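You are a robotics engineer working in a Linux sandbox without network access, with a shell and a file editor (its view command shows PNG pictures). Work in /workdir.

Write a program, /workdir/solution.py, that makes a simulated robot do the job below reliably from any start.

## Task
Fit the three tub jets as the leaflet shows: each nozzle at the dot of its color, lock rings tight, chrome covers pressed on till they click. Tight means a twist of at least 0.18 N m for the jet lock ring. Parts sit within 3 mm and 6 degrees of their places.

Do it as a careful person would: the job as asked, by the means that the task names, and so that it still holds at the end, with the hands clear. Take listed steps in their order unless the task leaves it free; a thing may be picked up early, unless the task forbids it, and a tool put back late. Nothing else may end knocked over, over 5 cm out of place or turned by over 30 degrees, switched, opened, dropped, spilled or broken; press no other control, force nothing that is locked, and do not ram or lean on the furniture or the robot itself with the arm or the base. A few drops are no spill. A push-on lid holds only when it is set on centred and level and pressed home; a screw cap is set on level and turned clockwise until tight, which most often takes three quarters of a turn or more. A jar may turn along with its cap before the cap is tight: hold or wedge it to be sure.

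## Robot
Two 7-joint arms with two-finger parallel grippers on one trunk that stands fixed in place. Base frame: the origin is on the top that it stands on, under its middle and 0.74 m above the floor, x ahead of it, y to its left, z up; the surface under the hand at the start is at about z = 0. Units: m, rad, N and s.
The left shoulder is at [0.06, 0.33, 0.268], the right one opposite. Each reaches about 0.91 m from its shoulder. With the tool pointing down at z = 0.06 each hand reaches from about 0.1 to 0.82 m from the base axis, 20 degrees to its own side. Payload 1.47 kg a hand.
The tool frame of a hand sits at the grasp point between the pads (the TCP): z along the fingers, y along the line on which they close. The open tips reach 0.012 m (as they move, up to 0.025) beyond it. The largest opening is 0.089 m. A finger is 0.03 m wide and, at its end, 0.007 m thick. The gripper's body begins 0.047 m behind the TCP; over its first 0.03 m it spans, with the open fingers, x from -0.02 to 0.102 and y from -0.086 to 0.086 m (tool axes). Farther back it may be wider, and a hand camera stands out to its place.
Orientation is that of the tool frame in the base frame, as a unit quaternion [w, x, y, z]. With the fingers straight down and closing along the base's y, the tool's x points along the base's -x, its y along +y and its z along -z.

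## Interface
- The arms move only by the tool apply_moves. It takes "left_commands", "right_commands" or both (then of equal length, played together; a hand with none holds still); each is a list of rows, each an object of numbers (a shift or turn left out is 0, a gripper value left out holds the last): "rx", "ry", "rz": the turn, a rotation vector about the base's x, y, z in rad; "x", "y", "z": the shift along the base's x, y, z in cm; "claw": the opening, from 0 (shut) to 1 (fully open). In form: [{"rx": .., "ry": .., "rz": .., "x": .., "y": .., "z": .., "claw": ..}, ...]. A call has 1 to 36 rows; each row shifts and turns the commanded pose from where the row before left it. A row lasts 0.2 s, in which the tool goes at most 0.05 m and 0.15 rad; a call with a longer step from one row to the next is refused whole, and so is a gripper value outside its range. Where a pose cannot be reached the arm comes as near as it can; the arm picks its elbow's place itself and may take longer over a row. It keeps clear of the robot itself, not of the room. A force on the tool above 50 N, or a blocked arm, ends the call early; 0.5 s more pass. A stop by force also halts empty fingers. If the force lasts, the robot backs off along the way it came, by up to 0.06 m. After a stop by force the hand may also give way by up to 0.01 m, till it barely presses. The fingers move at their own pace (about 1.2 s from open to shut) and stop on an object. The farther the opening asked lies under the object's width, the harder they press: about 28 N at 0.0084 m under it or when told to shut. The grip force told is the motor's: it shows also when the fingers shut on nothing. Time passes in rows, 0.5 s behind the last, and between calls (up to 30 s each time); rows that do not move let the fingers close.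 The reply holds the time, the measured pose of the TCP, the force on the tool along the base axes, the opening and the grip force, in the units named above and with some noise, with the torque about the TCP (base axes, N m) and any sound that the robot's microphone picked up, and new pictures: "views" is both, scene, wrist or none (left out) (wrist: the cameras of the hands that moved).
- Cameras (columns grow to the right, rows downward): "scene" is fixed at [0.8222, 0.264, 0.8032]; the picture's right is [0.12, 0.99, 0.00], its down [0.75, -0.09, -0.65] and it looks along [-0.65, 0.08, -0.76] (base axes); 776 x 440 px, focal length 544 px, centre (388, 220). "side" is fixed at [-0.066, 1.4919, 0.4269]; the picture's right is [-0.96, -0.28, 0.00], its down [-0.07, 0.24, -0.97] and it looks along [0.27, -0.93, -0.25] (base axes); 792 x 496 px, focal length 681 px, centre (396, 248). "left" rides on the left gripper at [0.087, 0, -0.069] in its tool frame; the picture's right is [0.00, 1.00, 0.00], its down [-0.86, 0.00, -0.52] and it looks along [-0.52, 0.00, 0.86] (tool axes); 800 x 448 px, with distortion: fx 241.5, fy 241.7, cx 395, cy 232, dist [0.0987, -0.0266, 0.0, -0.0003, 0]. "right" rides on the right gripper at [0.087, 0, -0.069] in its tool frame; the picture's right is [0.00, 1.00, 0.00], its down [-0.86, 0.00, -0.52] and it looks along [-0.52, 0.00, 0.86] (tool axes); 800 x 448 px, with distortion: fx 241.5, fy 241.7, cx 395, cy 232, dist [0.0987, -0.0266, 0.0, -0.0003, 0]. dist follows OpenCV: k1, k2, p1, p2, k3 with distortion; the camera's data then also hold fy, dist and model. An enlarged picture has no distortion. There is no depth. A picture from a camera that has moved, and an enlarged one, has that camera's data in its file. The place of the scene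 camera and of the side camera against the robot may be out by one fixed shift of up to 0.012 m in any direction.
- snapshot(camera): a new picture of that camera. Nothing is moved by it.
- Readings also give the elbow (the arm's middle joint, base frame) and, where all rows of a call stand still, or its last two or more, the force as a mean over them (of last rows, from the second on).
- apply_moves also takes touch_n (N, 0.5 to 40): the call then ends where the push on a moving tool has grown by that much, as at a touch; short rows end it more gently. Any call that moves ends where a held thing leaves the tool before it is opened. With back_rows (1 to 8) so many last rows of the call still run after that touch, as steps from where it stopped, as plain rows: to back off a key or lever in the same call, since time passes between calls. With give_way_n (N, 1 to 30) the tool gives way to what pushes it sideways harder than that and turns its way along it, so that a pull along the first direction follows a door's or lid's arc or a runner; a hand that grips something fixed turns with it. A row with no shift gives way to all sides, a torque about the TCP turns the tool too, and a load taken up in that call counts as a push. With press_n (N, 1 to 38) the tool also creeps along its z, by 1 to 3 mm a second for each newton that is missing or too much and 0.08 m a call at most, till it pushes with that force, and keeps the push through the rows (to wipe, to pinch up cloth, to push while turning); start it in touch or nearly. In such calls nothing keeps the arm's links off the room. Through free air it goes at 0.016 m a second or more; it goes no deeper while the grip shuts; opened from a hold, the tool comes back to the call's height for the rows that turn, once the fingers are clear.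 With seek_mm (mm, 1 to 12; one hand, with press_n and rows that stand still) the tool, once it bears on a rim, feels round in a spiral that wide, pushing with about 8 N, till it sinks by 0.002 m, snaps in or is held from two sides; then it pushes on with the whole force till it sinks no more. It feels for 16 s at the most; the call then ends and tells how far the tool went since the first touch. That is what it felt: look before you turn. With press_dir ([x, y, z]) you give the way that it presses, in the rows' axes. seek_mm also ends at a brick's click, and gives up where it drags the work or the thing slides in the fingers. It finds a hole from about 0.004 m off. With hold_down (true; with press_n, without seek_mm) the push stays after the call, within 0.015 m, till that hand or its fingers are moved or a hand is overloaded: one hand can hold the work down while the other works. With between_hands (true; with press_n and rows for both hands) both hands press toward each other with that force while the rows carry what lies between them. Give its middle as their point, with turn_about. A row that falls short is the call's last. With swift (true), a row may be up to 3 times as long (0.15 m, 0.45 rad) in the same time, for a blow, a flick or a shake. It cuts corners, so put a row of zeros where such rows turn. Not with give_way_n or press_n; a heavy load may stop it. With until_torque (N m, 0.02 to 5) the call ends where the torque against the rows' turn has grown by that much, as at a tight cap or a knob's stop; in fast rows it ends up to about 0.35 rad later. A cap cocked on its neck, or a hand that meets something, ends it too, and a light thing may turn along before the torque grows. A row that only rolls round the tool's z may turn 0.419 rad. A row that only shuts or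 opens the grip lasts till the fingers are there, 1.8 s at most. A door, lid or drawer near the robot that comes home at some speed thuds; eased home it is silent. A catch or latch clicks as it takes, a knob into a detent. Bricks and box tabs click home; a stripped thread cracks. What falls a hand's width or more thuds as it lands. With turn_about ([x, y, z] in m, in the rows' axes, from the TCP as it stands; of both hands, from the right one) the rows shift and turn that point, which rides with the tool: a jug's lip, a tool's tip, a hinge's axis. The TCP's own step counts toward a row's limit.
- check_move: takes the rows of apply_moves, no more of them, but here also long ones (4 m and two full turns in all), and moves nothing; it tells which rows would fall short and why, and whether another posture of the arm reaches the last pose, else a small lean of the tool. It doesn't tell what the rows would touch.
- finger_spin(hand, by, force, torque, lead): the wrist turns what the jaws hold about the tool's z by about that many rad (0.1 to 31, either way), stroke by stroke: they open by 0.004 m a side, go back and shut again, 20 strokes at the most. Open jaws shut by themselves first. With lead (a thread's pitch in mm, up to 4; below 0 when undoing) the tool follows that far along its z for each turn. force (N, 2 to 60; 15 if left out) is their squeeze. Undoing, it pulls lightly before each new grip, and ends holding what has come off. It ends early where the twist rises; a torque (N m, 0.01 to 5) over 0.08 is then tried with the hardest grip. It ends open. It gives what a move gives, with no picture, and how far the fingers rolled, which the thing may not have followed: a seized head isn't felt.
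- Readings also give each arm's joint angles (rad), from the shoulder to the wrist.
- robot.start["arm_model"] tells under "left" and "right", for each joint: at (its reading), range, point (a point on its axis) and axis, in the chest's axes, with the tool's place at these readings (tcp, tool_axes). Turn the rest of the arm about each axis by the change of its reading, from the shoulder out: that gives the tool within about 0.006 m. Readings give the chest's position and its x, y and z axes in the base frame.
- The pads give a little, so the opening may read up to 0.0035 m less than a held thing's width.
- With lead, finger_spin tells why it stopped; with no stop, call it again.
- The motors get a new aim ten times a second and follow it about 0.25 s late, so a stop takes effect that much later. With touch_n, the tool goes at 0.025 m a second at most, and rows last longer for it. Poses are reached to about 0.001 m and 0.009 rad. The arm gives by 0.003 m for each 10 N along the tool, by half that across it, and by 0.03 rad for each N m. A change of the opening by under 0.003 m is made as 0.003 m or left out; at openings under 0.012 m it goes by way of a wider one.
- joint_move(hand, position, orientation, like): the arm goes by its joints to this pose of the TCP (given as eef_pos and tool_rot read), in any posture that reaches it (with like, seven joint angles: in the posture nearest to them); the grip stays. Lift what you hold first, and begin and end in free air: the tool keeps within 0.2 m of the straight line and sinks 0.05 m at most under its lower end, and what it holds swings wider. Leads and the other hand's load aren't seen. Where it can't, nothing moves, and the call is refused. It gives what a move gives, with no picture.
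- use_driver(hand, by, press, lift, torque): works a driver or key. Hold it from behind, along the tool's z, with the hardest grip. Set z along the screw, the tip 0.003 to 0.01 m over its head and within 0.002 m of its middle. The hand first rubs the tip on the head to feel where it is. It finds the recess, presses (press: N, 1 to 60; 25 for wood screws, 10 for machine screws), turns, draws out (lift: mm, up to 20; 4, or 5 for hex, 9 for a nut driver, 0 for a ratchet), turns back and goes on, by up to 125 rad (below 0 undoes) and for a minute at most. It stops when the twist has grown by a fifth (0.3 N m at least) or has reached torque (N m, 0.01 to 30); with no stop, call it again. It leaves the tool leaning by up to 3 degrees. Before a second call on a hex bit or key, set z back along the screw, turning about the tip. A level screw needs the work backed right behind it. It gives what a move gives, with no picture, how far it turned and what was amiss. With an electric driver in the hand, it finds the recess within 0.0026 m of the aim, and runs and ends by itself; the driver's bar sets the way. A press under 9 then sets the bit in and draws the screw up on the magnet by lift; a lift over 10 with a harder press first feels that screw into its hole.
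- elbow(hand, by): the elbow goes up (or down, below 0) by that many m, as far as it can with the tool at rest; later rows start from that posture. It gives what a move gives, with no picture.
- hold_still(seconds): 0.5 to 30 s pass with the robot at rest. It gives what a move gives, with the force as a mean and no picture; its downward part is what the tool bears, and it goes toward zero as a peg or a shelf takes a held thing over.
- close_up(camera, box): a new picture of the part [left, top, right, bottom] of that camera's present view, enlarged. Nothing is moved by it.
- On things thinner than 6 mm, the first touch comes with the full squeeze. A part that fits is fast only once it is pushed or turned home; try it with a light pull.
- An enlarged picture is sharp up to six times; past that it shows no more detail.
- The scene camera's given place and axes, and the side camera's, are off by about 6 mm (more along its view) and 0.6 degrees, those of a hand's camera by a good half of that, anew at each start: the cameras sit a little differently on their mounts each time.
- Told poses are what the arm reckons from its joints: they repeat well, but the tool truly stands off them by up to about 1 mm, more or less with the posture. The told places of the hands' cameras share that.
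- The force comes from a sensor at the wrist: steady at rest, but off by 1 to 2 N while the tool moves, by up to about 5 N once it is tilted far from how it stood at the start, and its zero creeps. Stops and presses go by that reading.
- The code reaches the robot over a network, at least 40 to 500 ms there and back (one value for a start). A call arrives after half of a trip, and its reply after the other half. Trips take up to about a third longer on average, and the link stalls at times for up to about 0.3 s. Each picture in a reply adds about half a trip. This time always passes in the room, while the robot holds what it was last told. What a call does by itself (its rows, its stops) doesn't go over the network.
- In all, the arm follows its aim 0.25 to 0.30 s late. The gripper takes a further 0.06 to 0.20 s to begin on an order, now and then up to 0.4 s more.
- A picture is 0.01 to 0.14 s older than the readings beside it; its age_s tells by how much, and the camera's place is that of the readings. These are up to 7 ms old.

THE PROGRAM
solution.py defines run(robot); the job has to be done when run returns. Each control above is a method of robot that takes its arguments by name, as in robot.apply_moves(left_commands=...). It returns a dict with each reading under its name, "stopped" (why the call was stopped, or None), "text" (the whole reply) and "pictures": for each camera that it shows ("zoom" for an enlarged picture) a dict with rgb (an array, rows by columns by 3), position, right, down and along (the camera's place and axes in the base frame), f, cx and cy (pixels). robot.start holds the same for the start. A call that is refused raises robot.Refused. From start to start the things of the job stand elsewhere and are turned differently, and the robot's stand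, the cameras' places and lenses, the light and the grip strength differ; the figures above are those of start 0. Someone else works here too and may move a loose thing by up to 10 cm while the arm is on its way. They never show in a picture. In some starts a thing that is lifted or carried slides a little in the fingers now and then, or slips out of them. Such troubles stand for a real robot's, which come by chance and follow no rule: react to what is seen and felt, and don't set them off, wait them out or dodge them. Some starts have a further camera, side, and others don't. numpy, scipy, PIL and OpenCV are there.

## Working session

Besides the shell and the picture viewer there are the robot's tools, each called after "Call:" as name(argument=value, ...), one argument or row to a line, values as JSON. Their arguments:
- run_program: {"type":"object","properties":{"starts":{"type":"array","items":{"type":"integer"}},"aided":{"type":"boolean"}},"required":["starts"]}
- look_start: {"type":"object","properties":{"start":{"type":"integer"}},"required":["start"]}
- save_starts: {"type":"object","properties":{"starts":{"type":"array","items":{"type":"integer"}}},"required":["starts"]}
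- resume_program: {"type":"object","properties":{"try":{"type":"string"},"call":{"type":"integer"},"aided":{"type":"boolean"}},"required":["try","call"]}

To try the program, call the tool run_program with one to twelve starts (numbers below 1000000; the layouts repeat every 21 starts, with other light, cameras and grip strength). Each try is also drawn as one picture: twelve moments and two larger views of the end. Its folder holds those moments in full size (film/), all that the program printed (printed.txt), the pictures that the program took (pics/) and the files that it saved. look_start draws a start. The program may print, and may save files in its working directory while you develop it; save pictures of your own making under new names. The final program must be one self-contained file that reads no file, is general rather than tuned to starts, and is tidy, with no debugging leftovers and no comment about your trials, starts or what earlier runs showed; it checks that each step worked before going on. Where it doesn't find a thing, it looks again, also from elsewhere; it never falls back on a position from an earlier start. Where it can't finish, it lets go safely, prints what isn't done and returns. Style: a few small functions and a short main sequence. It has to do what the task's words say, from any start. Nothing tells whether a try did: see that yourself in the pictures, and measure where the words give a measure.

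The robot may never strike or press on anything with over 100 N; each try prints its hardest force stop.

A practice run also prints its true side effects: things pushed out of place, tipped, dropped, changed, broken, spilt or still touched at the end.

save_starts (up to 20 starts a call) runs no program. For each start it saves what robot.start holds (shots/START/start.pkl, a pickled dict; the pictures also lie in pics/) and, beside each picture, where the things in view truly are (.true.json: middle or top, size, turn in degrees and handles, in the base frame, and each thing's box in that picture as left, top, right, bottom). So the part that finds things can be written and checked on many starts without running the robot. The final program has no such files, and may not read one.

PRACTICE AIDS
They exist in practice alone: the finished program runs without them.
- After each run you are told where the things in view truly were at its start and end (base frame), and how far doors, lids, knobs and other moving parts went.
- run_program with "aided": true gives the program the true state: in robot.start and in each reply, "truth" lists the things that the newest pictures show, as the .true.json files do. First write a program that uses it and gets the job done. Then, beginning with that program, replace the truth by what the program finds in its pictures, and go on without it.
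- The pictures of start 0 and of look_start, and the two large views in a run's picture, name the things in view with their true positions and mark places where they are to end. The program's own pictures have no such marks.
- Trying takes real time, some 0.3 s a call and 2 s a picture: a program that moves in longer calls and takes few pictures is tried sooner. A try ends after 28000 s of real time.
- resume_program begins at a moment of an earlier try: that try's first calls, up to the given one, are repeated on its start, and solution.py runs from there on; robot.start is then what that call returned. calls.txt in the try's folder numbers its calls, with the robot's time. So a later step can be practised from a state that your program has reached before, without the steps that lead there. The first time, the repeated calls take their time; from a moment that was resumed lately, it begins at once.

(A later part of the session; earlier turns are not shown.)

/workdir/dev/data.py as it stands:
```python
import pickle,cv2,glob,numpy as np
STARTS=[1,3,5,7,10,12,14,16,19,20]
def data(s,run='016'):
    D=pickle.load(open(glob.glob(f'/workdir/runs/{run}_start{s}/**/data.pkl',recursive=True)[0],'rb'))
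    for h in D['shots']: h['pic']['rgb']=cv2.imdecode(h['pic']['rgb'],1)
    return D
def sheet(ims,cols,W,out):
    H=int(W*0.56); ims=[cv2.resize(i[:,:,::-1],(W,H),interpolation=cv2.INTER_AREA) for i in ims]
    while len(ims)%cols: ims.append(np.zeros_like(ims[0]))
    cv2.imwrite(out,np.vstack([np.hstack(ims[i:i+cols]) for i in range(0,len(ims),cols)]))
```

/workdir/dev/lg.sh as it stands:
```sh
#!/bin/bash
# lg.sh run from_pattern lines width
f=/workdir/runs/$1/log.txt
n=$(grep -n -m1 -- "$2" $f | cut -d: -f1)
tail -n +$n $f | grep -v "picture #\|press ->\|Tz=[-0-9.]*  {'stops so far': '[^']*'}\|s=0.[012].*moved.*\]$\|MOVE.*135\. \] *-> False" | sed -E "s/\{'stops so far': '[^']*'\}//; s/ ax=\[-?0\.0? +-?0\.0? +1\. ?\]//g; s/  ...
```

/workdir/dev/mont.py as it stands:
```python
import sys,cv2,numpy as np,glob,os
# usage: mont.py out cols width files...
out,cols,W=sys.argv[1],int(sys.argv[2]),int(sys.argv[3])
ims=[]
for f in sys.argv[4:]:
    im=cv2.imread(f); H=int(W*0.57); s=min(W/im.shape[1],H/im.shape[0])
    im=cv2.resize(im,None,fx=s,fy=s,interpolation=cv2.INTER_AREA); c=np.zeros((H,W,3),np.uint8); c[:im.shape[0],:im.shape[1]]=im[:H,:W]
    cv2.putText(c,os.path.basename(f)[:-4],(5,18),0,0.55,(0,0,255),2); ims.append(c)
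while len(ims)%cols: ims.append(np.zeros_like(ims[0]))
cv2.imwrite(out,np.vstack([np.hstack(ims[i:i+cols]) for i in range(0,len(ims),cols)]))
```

Call:
run_program(
  starts=[0,2,4,6,7,9],
  aided=true,
)

```text
start 0: the program ran to its end; ended at 1194 s after 512 calls; force stops 2, the hardest at 67 N; side effects: none; picture: runs/035_start0/film.png
truly, at the start (base frame, m): blue jet nozzle middle [0.22, 0.669, 0.035], turned -157.0 degrees; jet gasket middle [0.213, 0.135, 0.017], turned -90.0 degrees; yellow jet nozzle middle [0.161, 0.568, 0.035], turned 11.0 degrees; jet gasket middle [0.258, 0.05, 0.017], turned -90.0 degrees; grey jet nozzle middle [0.257, 0.575, 0.035], turned 31.0 degrees; jet gasket middle [0.303, 0.135, 0.017], turned -90.0 degrees; jet lock ring middle [0.429, 0.598, 0.015], turned -170.0 degrees; chrome jet cover middle [0.382, 0.286, 0.021], turned 135.0 degrees; jet lock ring middle [0.427, 0.499, 0.015], turned 41.0 degrees; chrome jet cover middle [0.408, 0.16, 0.021], turned -16.0 degrees; jet lock ring middle [0.409, 0.407, 0.015], turned -1.0 degrees; chrome jet cover middle [0.408, 0.04, 0.021], turned -62.0 degrees; teal pajama top middle [0.31, -0.228, 0.022], its own corners (two of the hem, then the upper outer ends) [[0.333, -0.279, 0.003], [0.304, -0.224, 0.002], [0.372, -0.196, 0.001], [0.195, -0.272, 0.002]], the middle of its top edge [0.275, -0.183, 0.002], 22% lying open
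truly, at the end (base frame, m): blue jet nozzle middle [0.282, 0.495, 0.071], turned 157.0 degrees; jet gasket middle [0.254, 0.35, 0.06], turned -20.0 degrees; yellow jet nozzle middle [0.254, 0.35, 0.067], turned 114.0 degrees; jet gasket middle [0.258, 0.05, 0.017], turned -90.0 degrees; grey jet nozzle middle [0.332, 0.478, 0.021], turned -35.0 degrees; jet gasket middle [0.303, 0.135, 0.017], turned -90.0 degrees; jet lock ring middle [0.429, 0.598, 0.015], turned -170.0 degrees; chrome jet cover middle [0.383, 0.284, 0.021], turned 135.0 degrees; jet lock ring middle [0.427, 0.499, 0.015], turned 41.0 degrees; chrome jet cover middle [0.408, 0.16, 0.021], turned -16.0 degrees; jet lock ring middle [0.255, 0.35, 0.078], turned 121.0 degrees; chrome jet cover middle [0.408, 0.04, 0.021], turned -62.0 degrees; jet panel middle [0.254, 0.35, 0.039], turned -90.0 degrees; tub jets board middle [0.328, 0.35, 0.007], turned -90.0 degrees; teal pajama top middle [0.31, -0.228, 0.022], its own corners (two of the hem, then the upper outer ends) [[0.333, -0.279, 0.003], [0.304, -0.224, 0.002], [0.372, -0.196, 0.001], [0.195, -0.272, 0.002]], the middle of its top edge [0.275, -0.183, 0.002], 22% lying open; tub jets leaflet middle [0.6, 0.35, 0.133], turned -90.0 degrees
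Not done on the blue jet: nozzle, gasket, lock ring, cover.
Not done on the yellow jet: lock ring, cover.
Not done on the grey jet: nozzle, gasket, lock ring, cover.

start 2: the program ran to its end; ended at 1020 s after 657 calls; force stops 0; side effects: jet nozzle0 on the floor; picture: runs/035_start2/film.png
truly, at the start (base frame, m): blue jet nozzle middle [0.241, 0.691, 0.035], turned -65.0 degrees; jet gasket middle [0.213, 0.135, 0.017], turned -90.0 degrees; yellow jet nozzle middle [0.218, 0.575, 0.035], turned -90.0 degrees; jet gasket middle [0.258, 0.05, 0.017], turned -90.0 degrees; grey jet nozzle middle [0.27, 0.591, 0.035], turned 108.0 degrees; jet gasket middle [0.303, 0.135, 0.017], turned -90.0 degrees; jet lock ring middle [0.403, 0.6, 0.015], turned -90.0 degrees; chrome jet cover middle [0.403, 0.28, 0.021], turned -90.0 degrees; jet lock ring middle [0.434, 0.511, 0.015], turned -145.0 degrees; chrome jet cover middle [0.403, 0.19, 0.021], turned -90.0 degrees; jet lock ring middle [0.366, 0.411, 0.015], turned -130.0 degrees; chrome jet cover middle [0.375, 0.095, 0.021], turned 83.0 degrees; jet panel middle [0.253, 0.35, 0.039], turned -90.0 degrees; tub jets leaflet middle [0.6, 0.35, 0.133], turned -90.0 degrees; tub jets board middle [0.328, 0.35, 0.007], turned -90.0 degrees; teal pajama top middle [0.31, -0.228, 0.022], its own corners (two of the hem, then the upper outer ends) [[0.333, -0.279, 0.003], [0.304, -0.224, 0.002], [0.372, -0.196, 0.001], [0.195, -0.272, 0.002]], the middle of its top edge [0.275, -0.183, 0.002], 22% lying open
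truly, at the end (base frame, m): blue jet nozzle middle [0.955, 0.032, -0.726], turned 135.0 degrees; jet gasket middle [0.21, 0.161, 0.013], turned 139.0 degrees; yellow jet nozzle middle [0.254, 0.35, 0.067], turned 52.0 degrees; jet gasket middle [0.292, 0.162, 0.013], turned 60.0 degrees; grey jet nozzle middle [0.253, 0.249, 0.067], turned -179.0 degrees; jet gasket middle [0.253, 0.249, 0.059], turned -57.0 degrees; jet lock ring middle [0.403, 0.6, 0.015], turned -90.0 degrees; chrome jet cover middle [0.253, 0.249, 0.071], turned -48.0 degrees; jet lock ring middle [0.253, 0.25, 0.069], turned -165.0 degrees; chrome jet cover middle [0.403, 0.19, 0.021], turned -90.0 degrees; jet lock ring middle [0.35, 0.324, 0.015], turned -120.0 degrees; chrome jet cover middle [0.375, 0.095, 0.021], turned 83.0 degrees; jet panel middle [0.253, 0.35, 0.039], turned -90.0 degrees; tub jets board middle [0.328, 0.35, 0.007], turned -90.0 degrees; teal pajama top middle [0.31, -0.228, 0.022], its own corners (two of the hem, then the upper outer ends) [[0.333, -0.279, 0.003], [0.304, -0.224, 0.002], [0.372, -0.196, 0.001], [0.195, -0.272, 0.002]], the middle of its top edge [0.275, -0.183, 0.002], 22% lying open; tub jets leaflet middle [0.6, 0.35, 0.133], turned -90.0 degrees
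Not done on the blue jet: nozzle, gasket, lock ring, cover.
Not done on the yellow jet: gasket, lock ring, cover.

start 4: the program ran to its end; ended at 1111 s after 620 calls; force stops 0; side effects: none; picture: runs/035_start4/film.png
truly, at the start (base frame, m): blue jet nozzle middle [0.317, 0.634, 0.035], turned -142.0 degrees; jet gasket middle [0.213, 0.135, 0.017], turned -90.0 degrees; yellow jet nozzle middle [0.226, 0.596, 0.035], turned -45.0 degrees; jet gasket middle [0.258, 0.05, 0.017], turned -90.0 degrees; grey jet nozzle middle [0.307, 0.58, 0.035], turned 31.0 degrees; jet gasket middle [0.303, 0.135, 0.017], turned -90.0 degrees; jet lock ring middle [0.403, 0.6, 0.015], turned -90.0 degrees; chrome jet cover middle [0.375, 0.293, 0.021], turned 8.0 degrees; jet lock ring middle [0.412, 0.516, 0.015], turned -90.0 degrees; chrome jet cover middle [0.431, 0.133, 0.021], turned -157.0 degrees; jet lock ring middle [0.403, 0.43, 0.015], turned -90.0 degrees; chrome jet cover middle [0.41, 0.042, 0.021], turned -21.0 degrees; tub jets leaflet middle [0.6, 0.35, 0.133], turned -90.0 degrees; jet panel middle [0.253, 0.35, 0.039], turned -90.0 degrees; teal pajama top middle [0.31, -0.228, 0.022], its own corners (two of the hem, then the upper outer ends) [[0.333, -0.279, 0.003], [0.304, -0.224, 0.002], [0.372, -0.196, 0.001], [0.195, -0.272, 0.002]], the middle of its top edge [0.275, -0.183, 0.002], 22% lying open; folded pajama top middle [0.577, -0.264, 0.031], turned 1.0 degrees
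truly, at the end (base frame, m): blue jet nozzle middle [0.219, 0.355, 0.071], turned 157.0 degrees; jet gasket middle [0.251, 0.249, 0.059], turned -69.0 degrees; yellow jet nozzle middle [0.25, 0.522, 0.035], turned -28.0 degrees; jet gasket middle [0.258, 0.05, 0.017], turned -90.0 degrees; grey jet nozzle middle [0.25, 0.249, 0.067], turned 2.0 degrees; jet gasket middle [0.303, 0.135, 0.017], turned -90.0 degrees; jet lock ring middle [0.403, 0.6, 0.015], turned -90.0 degrees; chrome jet cover middle [0.331, 0.277, 0.021], turned -168.0 degrees; jet lock ring middle [0.25, 0.249, 0.069], turned -105.0 degrees; chrome jet cover middle [0.25, 0.249, 0.071], turned -104.0 degrees; jet lock ring middle [0.379, 0.367, 0.015], turned -91.0 degrees; chrome jet cover middle [0.41, 0.042, 0.021], turned -21.0 degrees; jet panel middle [0.251, 0.349, 0.039], turned -91.0 degrees; tub jets board middle [0.328, 0.35, 0.007], turned -90.0 degrees; teal pajama top middle [0.31, -0.228, 0.022], its own corners (two of the hem, then the upper outer ends) [[0.333, -0.279, 0.003], [0.304, -0.224, 0.002], [0.372, -0.196, 0.001], [0.195, -0.272, 0.002]], the middle of its top edge [0.275, -0.183, 0.002], 22% lying open; tub jets leaflet middle [0.6, 0.35, 0.133], turned -90.0 degrees
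Not done on the blue jet: nozzle, gasket, lock ring, cover.
Not done on the yellow jet: nozzle, gasket, lock ring, cover.

start 6: the program ran to its end; ended at 1549 s after 1024 calls; force stops 0; side effects: none; picture: runs/035_start6/film.png
truly, at the start (base frame, m): blue jet nozzle middle [0.195, 0.656, 0.035], turned 29.0 degrees; jet gasket middle [0.213, 0.135, 0.017], turned -90.0 degrees; yellow jet nozzle middle [0.108, 0.438, 0.028], turned 43.0 degrees; jet gasket middle [0.258, 0.05, 0.017], turned -90.0 degrees; grey jet nozzle middle [0.196, 0.564, 0.035], turned -50.0 degrees; jet gasket middle [0.303, 0.135, 0.017], turned -90.0 degrees; jet lock ring middle [0.403, 0.6, 0.015], turned -90.0 degrees; chrome jet cover middle [0.403, 0.28, 0.021], turned -90.0 degrees; jet lock ring middle [0.368, 0.53, 0.015], turned 172.0 degrees; chrome jet cover middle [0.403, 0.19, 0.021], turned -90.0 degrees; jet lock ring middle [0.361, 0.404, 0.015], turned 3.0 degrees; chrome jet cover middle [0.378, 0.075, 0.021], turned -137.0 degrees; jet panel middle [0.253, 0.35, 0.039], turned -90.0 degrees; tub jets board middle [0.328, 0.35, 0.007], turned -90.0 degrees; tub jets leaflet middle [0.6, 0.35, 0.133], turned -90.0 degrees; teal pajama top middle [0.31, -0.228, 0.022], its own corners (two of the hem, then the upper outer ends) [[0.333, -0.279, 0.003], [0.304, -0.224, 0.002], [0.372, -0.196, 0.001], [0.195, -0.272, 0.002]], the middle of its top edge [0.275, -0.183, 0.002], 22% lying open
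truly, at the end (base frame, m): blue jet nozzle middle [0.254, 0.45, 0.067], turned -40.0 degrees; jet gasket middle [0.221, 0.162, 0.013], turned 55.0 degrees; yellow jet nozzle middle [0.253, 0.349, 0.067], turned 101.0 degrees; jet gasket middle [0.254, 0.349, 0.06], turned 174.0 degrees; grey jet nozzle middle [0.254, 0.25, 0.067], turned -4.0 degrees; jet gasket middle [0.254, 0.249, 0.059], turned -57.0 degrees; jet lock ring middle [0.406, 0.378, 0.015], turned -145.0 degrees; chrome jet cover middle [0.403, 0.257, 0.021], turned 168.0 degrees; jet lock ring middle [0.253, 0.249, 0.069], turned 156.0 degrees; chrome jet cover middle [0.253, 0.249, 0.071], turned -32.0 degrees; jet lock ring middle [0.14, 0.207, 0.011], turned -52.0 degrees; chrome jet cover middle [0.378, 0.075, 0.021], turned -137.0 degrees; jet panel middle [0.253, 0.349, 0.039], turned -90.0 degrees; tub jets board middle [0.328, 0.35, 0.007], turned -90.0 degrees; teal pajama top middle [0.31, -0.228, 0.022], its own corners (two of the hem, then the upper outer ends) [[0.333, -0.279, 0.003], [0.304, -0.224, 0.002], [0.372, -0.196, 0.001], [0.195, -0.272, 0.002]], the middle of its top edge [0.275, -0.183, 0.002], 22% lying open; tub jets leaflet middle [0.6, 0.35, 0.133], turned -90.0 degrees
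Not done on the blue jet: gasket, lock ring, cover.
Not done on the yellow jet: lock ring, cover.

start 7: the program ran to its end; ended at 746 s after 381 calls; force stops 0; side effects: jet nozzle0 on the floor; jet nozzle2 on the floor; picture: runs/035_start7/film.png
truly, at the start (base frame, m): blue jet nozzle middle [0.265, 0.509, 0.035], turned -124.0 degrees; jet gasket middle [0.213, 0.035, 0.017], turned -90.0 degrees; yellow jet nozzle middle [0.162, 0.489, 0.035], turned -63.0 degrees; jet gasket middle [0.258, -0.05, 0.017], turned -90.0 degrees; grey jet nozzle middle [0.211, 0.467, 0.035], turned -109.0 degrees; jet gasket middle [0.303, 0.035, 0.017], turned -90.0 degrees; jet lock ring middle [0.377, 0.488, 0.015], turned -156.0 degrees; chrome jet cover middle [0.376, 0.196, 0.021], turned -10.0 degrees; jet lock ring middle [0.437, 0.411, 0.015], turned -94.0 degrees; chrome jet cover middle [0.383, 0.093, 0.021], turned -73.0 degrees; jet lock ring middle [0.384, 0.319, 0.015], turned -47.0 degrees; chrome jet cover middle [0.444, -0.059, 0.021], turned 70.0 degrees; tub jets leaflet middle [0.6, 0.25, 0.133], turned -90.0 degrees; jet panel middle [0.253, 0.25, 0.039], turned -90.0 degrees; tub jets board middle [0.328, 0.25, 0.007], turned -90.0 degrees
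truly, at the end (base frame, m): blue jet nozzle middle [0.049, 0.638, -0.726], turned 84.0 degrees; jet gasket middle [0.254, 0.25, 0.06], turned 41.0 degrees; yellow jet nozzle middle [0.253, 0.25, 0.067], turned -29.0 degrees; jet gasket middle [0.258, -0.05, 0.017], turned -90.0 degrees; grey jet nozzle middle [-0.317, 0.654, -0.726], turned -166.0 degrees; jet gasket middle [0.303, 0.035, 0.017], turned -90.0 degrees; jet lock ring middle [0.377, 0.488, 0.015], turned -156.0 degrees; chrome jet cover middle [0.376, 0.196, 0.021], turned -10.0 degrees; jet lock ring middle [0.437, 0.411, 0.015], turned -94.0 degrees; chrome jet cover middle [0.383, 0.093, 0.021], turned -73.0 degrees; jet lock ring middle [0.296, 0.258, 0.067], turned -45.0 degrees; chrome jet cover middle [0.444, -0.059, 0.021], turned 70.0 degrees; jet panel middle [0.253, 0.25, 0.039], turned -90.0 degrees; tub jets board middle [0.328, 0.25, 0.007], turned -90.0 degrees; teal pajama top middle [0.31, -0.328, 0.022], its own corners (two of the hem, then the upper outer ends) [[0.333, -0.379, 0.003], [0.304, -0.324, 0.002], [0.372, -0.296, 0.001], [0.195, -0.372, 0.002]], the middle of its top edge [0.275, -0.283, 0.002], 22% lying open; tub jets leaflet middle [0.6, 0.25, 0.133], turned -90.0 degrees
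Not done on the blue jet: nozzle, gasket, lock ring, cover.
Not done on the yellow jet: lock ring, cover.
Not done on the grey jet: nozzle, gasket, lock ring, cover.

start 9: the program ran to its end; ended at 1585 s after 805 calls; force stops 2, the hardest at 66 N; side effects: none; picture: runs/035_start9/film.png
truly, at the start (base frame, m): blue jet nozzle middle [0.181, 0.778, 0.028], turned -10.0 degrees; jet gasket middle [0.213, 0.135, 0.017], turned -90.0 degrees; yellow jet nozzle middle [0.235, 0.56, 0.035], turned 1.0 degrees; jet gasket middle [0.258, 0.05, 0.017], turned -90.0 degrees; grey jet nozzle middle [0.33, 0.559, 0.035], turned 42.0 degrees; jet gasket middle [0.303, 0.135, 0.017], turned -90.0 degrees; jet lock ring middle [0.403, 0.6, 0.015], turned -90.0 degrees; chrome jet cover middle [0.403, 0.28, 0.021], turned -90.0 degrees; jet lock ring middle [0.397, 0.525, 0.015], turned 56.0 degrees; chrome jet cover middle [0.405, 0.211, 0.021], turned 0.0 degrees; jet lock ring middle [0.419, 0.447, 0.015], turned 5.0 degrees; chrome jet cover middle [0.374, 0.11, 0.021], turned 5.0 degrees; teal pajama top middle [0.31, -0.228, 0.022], its own corners (two of the hem, then the upper outer ends) [[0.333, -0.279, 0.003], [0.304, -0.224, 0.002], [0.372, -0.196, 0.001], [0.195, -0.272, 0.002]], the middle of its top edge [0.275, -0.183, 0.002], 22% lying open; folded pajama top middle [0.577, -0.264, 0.031], turned 1.0 degrees; folded pajama top middle [0.576, -0.256, 0.01], turned -1.0 degrees; tub jets leaflet middle [0.6, 0.35, 0.133], turned -90.0 degrees
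truly, at the end (base frame, m): blue jet nozzle middle [0.254, 0.451, 0.067], turned -125.0 degrees; jet gasket middle [0.222, 0.162, 0.013], turned 68.0 degrees; yellow jet nozzle middle [0.255, 0.35, 0.067], turned -38.0 degrees; jet gasket middle [0.285, 0.158, 0.014], turned 66.0 degrees; grey jet nozzle middle [0.255, 0.25, 0.067], turned 62.0 degrees; jet gasket middle [0.256, 0.25, 0.059], turned -56.0 degrees; jet lock ring middle [0.403, 0.6, 0.015], turned -90.0 degrees; chrome jet cover middle [0.255, 0.25, 0.071], turned -53.0 degrees; jet lock ring middle [0.255, 0.25, 0.069], turned 35.0 degrees; chrome jet cover middle [0.406, 0.211, 0.021], turned 0.0 degrees; jet lock ring middle [0.287, 0.171, 0.031], turned -18.0 degrees; chrome jet cover middle [0.375, 0.108, 0.021], turned 6.0 degrees; jet panel middle [0.254, 0.35, 0.039], turned -90.0 degrees; tub jets board middle [0.328, 0.35, 0.007], turned -90.0 degrees; teal pajama top middle [0.31, -0.228, 0.022], its own corners (two of the hem, then the upper outer ends) [[0.333, -0.279, 0.003], [0.304, -0.224, 0.002], [0.372, -0.196, 0.001], [0.195, -0.272, 0.002]], the middle of its top edge [0.275, -0.183, 0.002], 22% lying open; tub jets leaflet middle [0.6, 0.35, 0.133], turned -90.0 degrees
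Not done on the blue jet: gasket, lock ring, cover.
Not done on the yellow jet: gasket, lock ring, cover.
```

```bash
cd /workdir; for s in 0 2 4 6 7 9; do echo "== $s"; grep -h "DROP\|mount -> \|LIMIT\|its limit\|CRASH" runs/035_start$s/log.txt | sed -E "s/\[ *[0-9.]+\]//; s/ +/ /g; s/\[ /[/g; s/\.[0-9]*( |\])/\1/g; s/jet //g; s/ at \[[^]]*\]//; s/DROP //; s/chrome //" | awk '/mount ->/{printf " => %s\n",$NF; next} /its limit/{printf " LIMIT@%s",$1; next} {printf "%s",$0}' | cut -c1-170; done
```

```text
== 0
 45 blue nozzle row 5/6: blue nozzle [24 145 71 ] tilt 90; tub jets leaflet [345 -0 133 ] tilt 0 => False
123 yellow nozzle row 0/6: yellow nozzle [-47 251 21 ] tilt 90; tub jets leaflet [345 -0 133 ] tilt 0 => True
222 grey nozzle row 5/9: grey nozzle [78 127 21 ] tilt 90; lock ring [158 55 15 ] tilt 0 LIMIT@271 LIMIT@282 => False
349 yellow gasket row 6/7: gasket [-37 -22 60 ] tilt 0; tub jets leaflet [346 0 133 ] tilt 0 => True
421 yellow lock ring row 3/4: lock ring [128 -6 15 ] tilt 180 => False
== 2
 54 grey nozzle row 4/10: grey nozzle [88 101 21 ] tilt 90; lock ring [135 57 15 ] tilt 0 => True
149 yellow nozzle row 0/6: yellow nozzle [-15 260 21 ] tilt 90; tub jets leaflet [345 0 133 ] tilt 0 => True
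246 blue nozzle row 6/7: blue nozzle [167 224 -726 ] tilt 90; tub jets leaflet [345 0 133 ] tilt 0; blue nozzle [187 204 -726 ] tilt 90 => False
324 grey gasket row 0/1: gasket [-44 -188 13 ] tilt 171; tub jets leaflet [345 0 133 ] tilt 0 => True
398 yellow gasket row 3/7: gasket [37 -187 13 ] tilt 171; tub jets leaflet [345 0 133 ] tilt 0 => False
544 grey lock ring row 2/6: lock ring [95 -25 15 ] tilt 0 => True
613 grey cover row 1/4: cover [102 -111 21 ] tilt 0 => True
== 4
 44 blue nozzle row 6/7: blue nozzle [-32 3 71 ] tilt 90 => False
122 yellow nozzle row 1/7: yellow nozzle [-3 171 35 ] tilt 0; tub jets leaflet [346 -0 133 ] tilt 0 => False
244 grey nozzle row 9/11: grey nozzle [37 -54 85 ] tilt 0 => True
300 grey gasket row 4/5: gasket [-33 -130 60 ] tilt 0; tub jets leaflet [346 -0 133 ] tilt 0 => True
388 grey lock ring row 1/7: lock ring [125 16 15 ] tilt 0 => True
458 grey cover row 2/3: cover [165 -88 21 ] tilt 180 => True
== 6
 62 grey nozzle row 3/9: grey nozzle [127 124 21 ] tilt 90; tub jets leaflet [346 -0 133 ] tilt 0 => True
197 yellow nozzle row 5/6: yellow nozzle [-157 283 14 ] tilt 90; tub jets leaflet [346 0 133 ] tilt 0 => True
311 blue nozzle row 3/6: blue nozzle [50 271 21 ] tilt 90; tub jets leaflet [346 0 133 ] tilt 0 => True
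429 grey gasket row 4/9: gasket [-32 -187 13 ] tilt 171; tub jets leaflet [346 0 133 ] tilt 0 => True
526 yellow gasket row 8/9: gasket [-35 -25 60 ] tilt 0; tub jets leaflet [346 0 133 ] tilt 0 => True
 => False
754 grey lock ring row 6/7: lock ring [-113 -142 11 ] tilt 9 => True
823 yellow lock ring row 5/9: lock ring [152 28 15 ] tilt 180 => False
969 grey cover row 3/4: cover [150 -97 21 ] tilt 180 => True
== 7
 36 blue nozzle row 4/5: blue nozzle [-384 433 -686 ] tilt 37; blue nozzle [-280 414 -682 ] tilt 103 => False
114 yellow nozzle row 3/6: yellow nozzle [-13 129 85 ] tilt 0; tub jets leaflet [346 -0 133 ] tilt 0 => True
170 grey nozzle row 8/9: grey nozzle [-570 403 -726 ] tilt 90; tub jets leaflet [346 -0 133 ] tilt 0 => False
249 yellow gasket row 1/4: gasket [-21 -150 60 ] tilt 0; tub jets leaflet [346 -0 133 ] tilt 0 => True
321 yellow lock ring row 3/4: lock ring [33 -1 72 ] tilt 19 => False
== 9
 59 grey nozzle row 7/10: grey nozzle [47 -44 85 ] tilt 0 => True
115 yellow nozzle row 1/6: yellow nozzle [1 295 21 ] tilt 90 => True
227 blue nozzle row 3/10: blue nozzle [-54 281 21 ] tilt 90; panel [-0 0 39 ] tilt 0; tub jets board [74 0 7 ] tilt 0 => True
390 grey gasket row 0/3: gasket [-29 -181 10 ] tilt 180; tub jets leaflet [346 0 133 ] tilt 0 LIMIT@428 => True
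514 yellow gasket row 1/7: gasket [30 -190 14 ] tilt 171; tub jets leaflet [345 0 133 ] tilt 0 LIMIT@563 => False
 => False
692 grey lock ring row 8/9: lock ring [31 -178 31 ] tilt 130 => True
761 grey cover row 7/9: cover [112 -179 21 ] tilt 0 => True
```

```bash
cd /workdir; dev/lg.sh 035_start0 "DROP grey nozzle" 60 200 | grep -v "fit <so\|scan [0-9.]*s $" | head -42; echo; dev/lg.sh 035_start4 "DROP yellow nozzle" 50 200 | grep -v "fit <so\|scan [0-9.]*s $" | head -16
```

```text
222 DROP grey nozzle row 5/9 at [44.1 -7.1 172.8]: grey jet nozzle [78.1 127.7 21.] tilt 90; jet lock ring [158.1 55.7 15.] tilt 0
227 set_on -> False
234 apply 4 p=[254.1 249.7 102.3] w=0.0 ff=23.0 F=[-0.1, 0.2, 0.6] 
234 press (nozzle) -> -0.0167
237 scan 1.9s <gasket [214.3 134.3 12.3] s=0.58 bar=0.01>
239 scan 1.8s <lock ring [427.2 499.9 8.2] s=0.78> <nozzle grey [347.8 501.8 22.2] ax=[-0.57 -0.82 0.] s=0.45>
241 scan 1.5s <lock ring [412.2 407.1 8.1] s=0.83> <nozzle grey [347.9 500.6 19.5] ax=[-0.57 -0.82 0.] s=0.39>
241 stand_up <nozzle grey [347.9 500.6 19.5] ax=[-0.57 -0.82 0.] s=0.39>
241 best_grip -> None
242 best_grip -> (0.9689, 0)
242 take <nozzle grey [347.9 500.6 19.5] ax=[-0.57 -0.82 0.] s=0.39> 0.9689 0
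245 fit <nozzle grey [348.1 500.5 20.7] ax=[-0.57 -0.82 0.] s=0.54> moved [0.2 -0.2 1.2] err [0.3 -0.5 -0.3] tilt 90
246 MOVE [321.5 461.8 68.4] 0.9680 0 -> False
247 apply 5 p=[321.3 464.2 79.2] w=0.0366 ff=0.5 F=[-1.3, -1.3, 4.8] row 2: touch 
247 take -> None
247 stand_up -> None
250 scan 1.8s <cover [383.2 287.7 8.3] s=0.44> <lock ring [412.6 407.5 8.4] s=0.85> <nozzle grey [348.3 501. 18.9] ax=[-0.57 -0.82 0.] s=0.40>
252 scan 1.5s <lock ring [412.3 407.1 8.2] s=0.84> <nozzle grey [348.3 501. 20.3] ax=[-0.57 -0.82 0.] s=0.37>
252 stand_up <nozzle grey [348.3 501. 20.3] ax=[-0.57 -0.82 0.] s=0.37>
252 best_grip -> None
253 best_grip -> (0.9642, -0.3000)
253 take <nozzle grey [348.3 501. 20.3] ax=[-0.57 -0.82 0.] s=0.37> 0.9642 -0.3000
256 fit <nozzle grey [347.8 500.2 20.6] ax=[-0.57 -0.82 0.] s=0.59> moved [-0.5 -0.8 0.3] err [-0. -0.7 -0.4] tilt 90
258 MOVE [322. 462.8 69.2] 0.9662 -0.3000 -> False
259 apply 5 p=[323.2 463.4 71.6] w=0.0366 ff=0.1 F=[0.9, 0.5, 2.9] row 2: touch 
259 take -> None
259 stand_up -> None
263 scan 1.7s <lock ring [412.2 407.3 8.9] s=0.84> <cover [382.9 287.3 8.2] s=0.44> <nozzle grey [348.1 500.8 19.9] ax=[-0.57 -0.83 0.] s=0.39>
265 scan 1.3s <lock ring [412.2 407. 8.] s=0.83> <nozzle grey [347.8 500.5 19.4] ax=[-0.57 -0.82 0.] s=0.42>
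265 stand_up <nozzle grey [347.8 500.5 19.4] ax=[-0.57 -0.82 0.] s=0.42>
265 best_grip -> None
266 best_grip -> (0.9693, 0.3000)
266 take <nozzle grey [347.8 500.5 19.4] ax=[-0.57 -0.82 0.] s=0.42> 0.9693 0.3000
269 fit <nozzle grey [348.3 500.5 21.] ax=[-0.57 -0.82 0.] s=0.42> moved [0.5 -0. 1.6] err [0.5 -0.4 -0.] tilt 90
270 MOVE [317.8 456.3 68.2] 0.9668 0.3000 -> False
271 apply 5 p=[318.8 458.6 83.2] w=0.0425 ff=0.7 F=[-1.0, -1.4, 4.2] row 2: the force on the tool passed its limit at 67 N (the readings are from after the stop) 
271 take -> None
271 stand_up -> None
275 scan 1.6s <lock ring [412.4 407.4 8.7] s=0.84> <cover [382.9 287.2 7.7] s=0.45> <nozzle grey [348.1 500.8 19.4] ax=[-0.57 -0.82 0.] s=0.40>
277 scan 1.2s <lock ring [412.4 407.1 7.9] s=0.84> <nozzle grey [348. 500.8 19.1] ax=[-0.57 -0.82 0.] s=0.42>
277 stand_up <nozzle grey [348. 500.8 19.1] ax=[-0.57 -0.82 0.] s=0.42>
277 best_grip -> None

122 DROP yellow nozzle row 1/7 at [15.4 151.5 173.7]: yellow jet nozzle [-3.5 171.5 35.] tilt 0; tub jets leaflet [346.5 -0.5 133.] tilt 0
127 set_on -> False
134 apply 4 p=[253.5 350.7 102.8] w=0.0 ff=23.0 F=[0.1, -0.1, 0.0] 
134 press (nozzle) -> -0.0162
137 scan 1.4s <gasket [214.7 135.9 14.8] s=0.59 bar=-0.02>
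139 scan 1.5s <nozzle grey [307.2 581.5 9.3] s=0.47> <nozzle yellow [251. 524.4 10.5] s=0.50>
141 scan 1.3s <nozzle yellow [251. 523.4 10.2] s=0.57>
142 best_grip -> (1.5708, 0)
142 take <nozzle yellow [251. 523.4 10.2] s=0.57> 1.5708 0
145 fit <nozzle yellow [250.8 523.1 8.3] s=0.65> moved [-0.2 -0.2 -1.9] err [0.8 1.1 1.2] tilt 0
147 apply 5 p=[251.7 523.4 81.6] w=0.036 ff=0.0 F=[0.1, -0.1, 0.1] row 7: touch 
147 take -> None
150 scan 1.8s <nozzle yellow [251.1 523.5 12.] s=0.57> <nozzle grey [307. 580.8 11.] s=0.53> <lock ring [402.9 431.8 9.1] s=0.76>
152 scan 1.3s <nozzle yellow [251.3 523.4 10.5] s=0.56>
153 best_grip -> (4.7124, 0)
153 take <nozzle yellow [251.3 523.4 10.5] s=0.56> 4.7124 0
```

```bash
cd /workdir; dev/lg.sh 035_start9 "DROP grey gasket" 60 200 | grep -v "fit <st\|scan [0-9.]*s $" | head -22; echo;  dev/lg.sh 035_start2 "DROP yellow gasket" 90 200 | grep -v "fit <st\|scan [0-9.]*s $" | head -30
```

```text
390 DROP grey gasket row 0/3 at [-32.5 -173.8 134.7]: jet gasket [-29.4 -181.8 10.] tilt 180; tub jets leaflet [346.6 0.2 133.] tilt 0
396 set_on -> False
404 apply 4 p=[253.3 249.7 81.2] w=0.04 ff=0.1 F=[0.5, -0.2, -0.4] row 15: touch 
404 press (gasket) -> -0.0045
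409 scan 0.6s <cover [405.4 210.3 7.7] s=0.53> <gasket [258.6 50.2 14.9] s=0.57 bar=-0.00> <gasket [304. 134.3 16.7] s=0.60 bar=0.01> <gasket [224.2 168. 7.] s=0.61>
410 best_grip -> (4.7124, 0)
410 take <gasket [224.2 168. 7.] s=0.61> 4.7124 0
413 fit <gasket [223.4 167.3 7.1] s=0.61> moved [-0.9 -0.7 0.1] err [-0.6 -0.7 -0.5] tilt 180
415 apply 5 p=[223.6 167. 32.] w=0.0579 ff=0.0 F=[0.6, -0.1, -0.3] 
416 apply p=[223.7 166.8 32.5] w=0.0349 ff=2.2 F=[0.6, -0.4, 0.8] 
420 take -> None
423 scan 0.6s <cover [405.4 210.3 7.5] s=0.52> <gasket [258.3 49.9 14.1] s=0.57 bar=-0.00> <gasket [303.9 134.2 16.5] s=0.60 bar=0.00> <gasket [222.9 166.6 6.9] s=0.59>
424 best_grip -> (4.3633, 0)
424 take <gasket [222.9 166.6 6.9] s=0.59> 4.3633 0
426 MOVE [222.9 166.6 66.7] 4.3633 0 -> False
427 fit <gasket [222.2 166. 7.1] s=0.52> moved [-0.7 -0.6 0.2] err [0.2 -1. -0.5] tilt 180
428 apply p=[219.2 168. 69.] w=0.0675 ff=0.1 F=[-0.6, 0.3, -1.7] row 2: the force on the tool passed its limit at 66 N (the readings are from after the stop) 
428 MOVE [222.2 166. 46.7] 4.3633 0 -> False
429 apply 5 p=[219.8 167.4 69.4] w=0.0678 ff=0.7 F=[0.5, 0.2, 2.7] row 2: touch 
429 take -> None
432 scan 0.7s <cover [405.6 210.6 7.4] s=0.52> <gasket [304.2 134.5 16.1] s=0.62 bar=0.01> <gasket [258.8 50.4 14.6] s=0.58 bar=-0.00> <gasket [223.5 166.8 7.3] s=0.59>
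433 best_grip -> (4.7124, 0)

398 DROP yellow gasket row 3/7 at [27.1 -130.3 135.]: jet gasket [37.9 -187.3 13.] tilt 171; tub jets leaflet [345.9 0.7 133.] tilt 0
404 set_on -> False
412 apply 4 p=[255.1 349.5 81.6] w=0.0396 ff=0.3 F=[0.5, -0.5, -0.2] row 15: touch 
412 press (gasket) -> -0.0041
417 scan 0.7s <cover [403.9 189.4 8.2] s=0.46> <cover [375.6 94. 9.7] s=0.56> <gasket [293. 163.9 4.1] s=0.53>
419 scan 0.6s <gasket [292.9 161.1 8.] s=0.62>
420 best_grip -> (4.7124, 0)
420 take <gasket [292.9 161.1 8.] s=0.62> 4.7124 0
423 fit <gasket [292.1 163.8 4.7] s=0.32> moved [-0.8 2.7 -3.3] err [0.1 1.8 -5.9] tilt 171
423 take -> None
426 scan 0.8s <cover [403.5 278.3 9.8] s=0.51> <gasket [292.9 161.1 7.4] s=0.67> <gasket [210.9 160. 8.] s=0.53>
428 scan 0.5s <gasket [292.9 161.3 8.1] s=0.61>
429 best_grip -> (5.0615, 0)
429 take <gasket [292.9 161.3 8.1] s=0.61> 5.0615 0
432 fit <gasket [292.4 161.5 9.6] s=0.29> moved [-0.5 0.2 1.5] err [0.4 -0.5 -1.] tilt 171
432 take -> None
435 scan 0.5s <gasket [293.5 161.2 7.1] s=0.55> <gasket [210.4 160.2 6.9] s=0.63>
436 best_grip -> (1.3963, 0)
436 take <gasket [293.5 161.2 7.1] s=0.55> 1.3963 0
439 fit <gasket [293.6 159.6 11.7] s=0.24> moved [0.2 -1.6 4.6] err [1.6 -2.4 1.1] tilt 171
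439 take -> None
442 scan 0.5s <gasket [210.9 160.2 7.4] s=0.63> <gasket [293.6 161.1 8.] s=0.53>
443 best_grip -> (4.7124, 0)
443 take <gasket [293.6 161.1 8.] s=0.53> 4.7124 0
446 fit <gasket [292. 163.8 5.2] s=0.31> moved [-1.6 2.7 -2.8] err [-0. 1.8 -5.4] tilt 171
446 take -> None
449 scan 0.5s <gasket [293.7 161.1 7.5] s=0.56> <gasket [210.9 160.2 7.3] s=0.63>
450 best_grip -> (4.7124, 0)
450 take <gasket [210.9 160.2 7.3] s=0.63> 4.7124 0
453 fit <gasket [210. 163.1 4.3] s=0.33> moved [-0.9 2.9 -3.] err [-0. 2.1 -6.3] tilt 171
```

```bash
cd /workdir
cat dev/pic.py dev/env.py; ls runs/035_start6/pics | head -5; ls runs/035_start6/pics | wc -l; cat runs/035_start6/pics/$(ls runs/035_start6/pics | grep zoom.json | head -1) | head -c 700; grep -n "DROP yellow lock" -A60 runs/035_start6/log.txt | grep "picture\|scan" | sed -E "s/ +/ /g" | cut -c1-200 | head -14
```

```text
import sys,glob,os
# usage: pic.py run cols width k1 k2 ... (k-th zoom picture) -> dev/a.png
fs=sorted(glob.glob(f'/workdir/runs/{sys.argv[1]}/pics/*_zoom.png'),key=lambda f:int(os.path.basename(f).split('_')[0]))
os.system(f"python3 /workdir/dev/mont.py /workdir/dev/a.png {sys.argv[2]} {sys.argv[3]} "+' '.join(fs[int(k)-1] for k in sys.argv[4:]))
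import sys,glob,time,pickle; sys.path.insert(0,'/workdir/dev')
from data import *
for f in sorted(glob.glob('/workdir/src/[0-4]*.py')): exec(compile(open(f).read(),f,'exec'),globals())
np.set_printoptions(precision=4, suppress=True, linewidth=160)
def draw(view,things,im=None):
    im=view.rgb.copy() if im is None else im
    for t in things:
        p,_=outline(t.shape,t.axis,view.place-t.foot,0.002)
        for u in view.project(p+t.foot): cv2.circle(im,(int(u[0]*8),int(u[1]*8)),6,(255,0,0),-1,cv2.LINE_AA,3)
    return im
def calib0(D):
    sh=[h for h in D['shots'] if h['tag']=='calib']
    P=[t for h in D['shots'] for t in h['truth'] if 'panel' in t['name']][-1]['centre']; m=np.zeros(6); S=np.array(P[:2])
    for it in range(2):
        obs=[]
        for i,h in enumerate(sh):
            v=View(h['pic'],m)
            for dy in ((-0.1,0,0.1) if i==0 else (0,)):
                t=fit(v,Thing(SOCKET,np.r_[S+[0,dy],0.057],UP),np.vstack([np.eye(3)[:2],unit(v.place-np.r_[S+[0,dy],0.069])])*(0.010 if it==0 else 0.002))
                obs.append((h['pic'],v.project(t.at(0.012)),dy,t.score))
        def res(p):
            return np.concatenate([(View(c,p[:6]).on_plane(uv,0.069)[:2]-p[6:8]-[p[8]*dy,dy])/0.0002 for c,uv,dy,_ in obs]+[p[:3]/0.003,p[3:6]/0.005])
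        r=least_squares(res,np.r_[m,S,0],x_scale=1e-3); m=r.x[:6]; S=r.x[6:8]
    return m,S,np.sqrt((r.fun[:-6]**2).mean())*0.2,np.round([o[3] for o in obs],2)
000_left.json
000_left.png
000_right.json
000_right.png
000_scene.json
474
{"position": [0.337, 0.3296, 0.3484], "right": [-0.0015, -1.0, 0.0032], "down": [-0.8575, 0.0029, 0.5145], "along": [-0.5145, -0.0019, -0.8575], "f": 554.7, "cx": 400.7, "cy": 420.3, "age_s": 0.107}719-825 [1242.7] picture #148
726-839 [1259.5] picture #149
727-839 [1259.5] scan 0.6s 
728-841 [1262.8] picture #150
729-841 [1262.8] scan 0.6s 
730-843 [1265.8] picture #151
731-843 [1265.8] scan 0.5s 
732-845 [1268.3] picture #152
733-845 [1268.3] scan 0.5s 
734-847 [1271.3] picture #153
735-847 [1271.3] scan 0.6s <cover [403.6 280.8 9.2] ax=[0. 0. 1.] s=0.50> <gasket [404.1 374.2 4.2] ax=[0. 0. 1.] s=0.55>
736-849 [1273.9] picture #154
737-849 [1273.9] scan 0.5s 
738-851 [1276.5] picture #155
```

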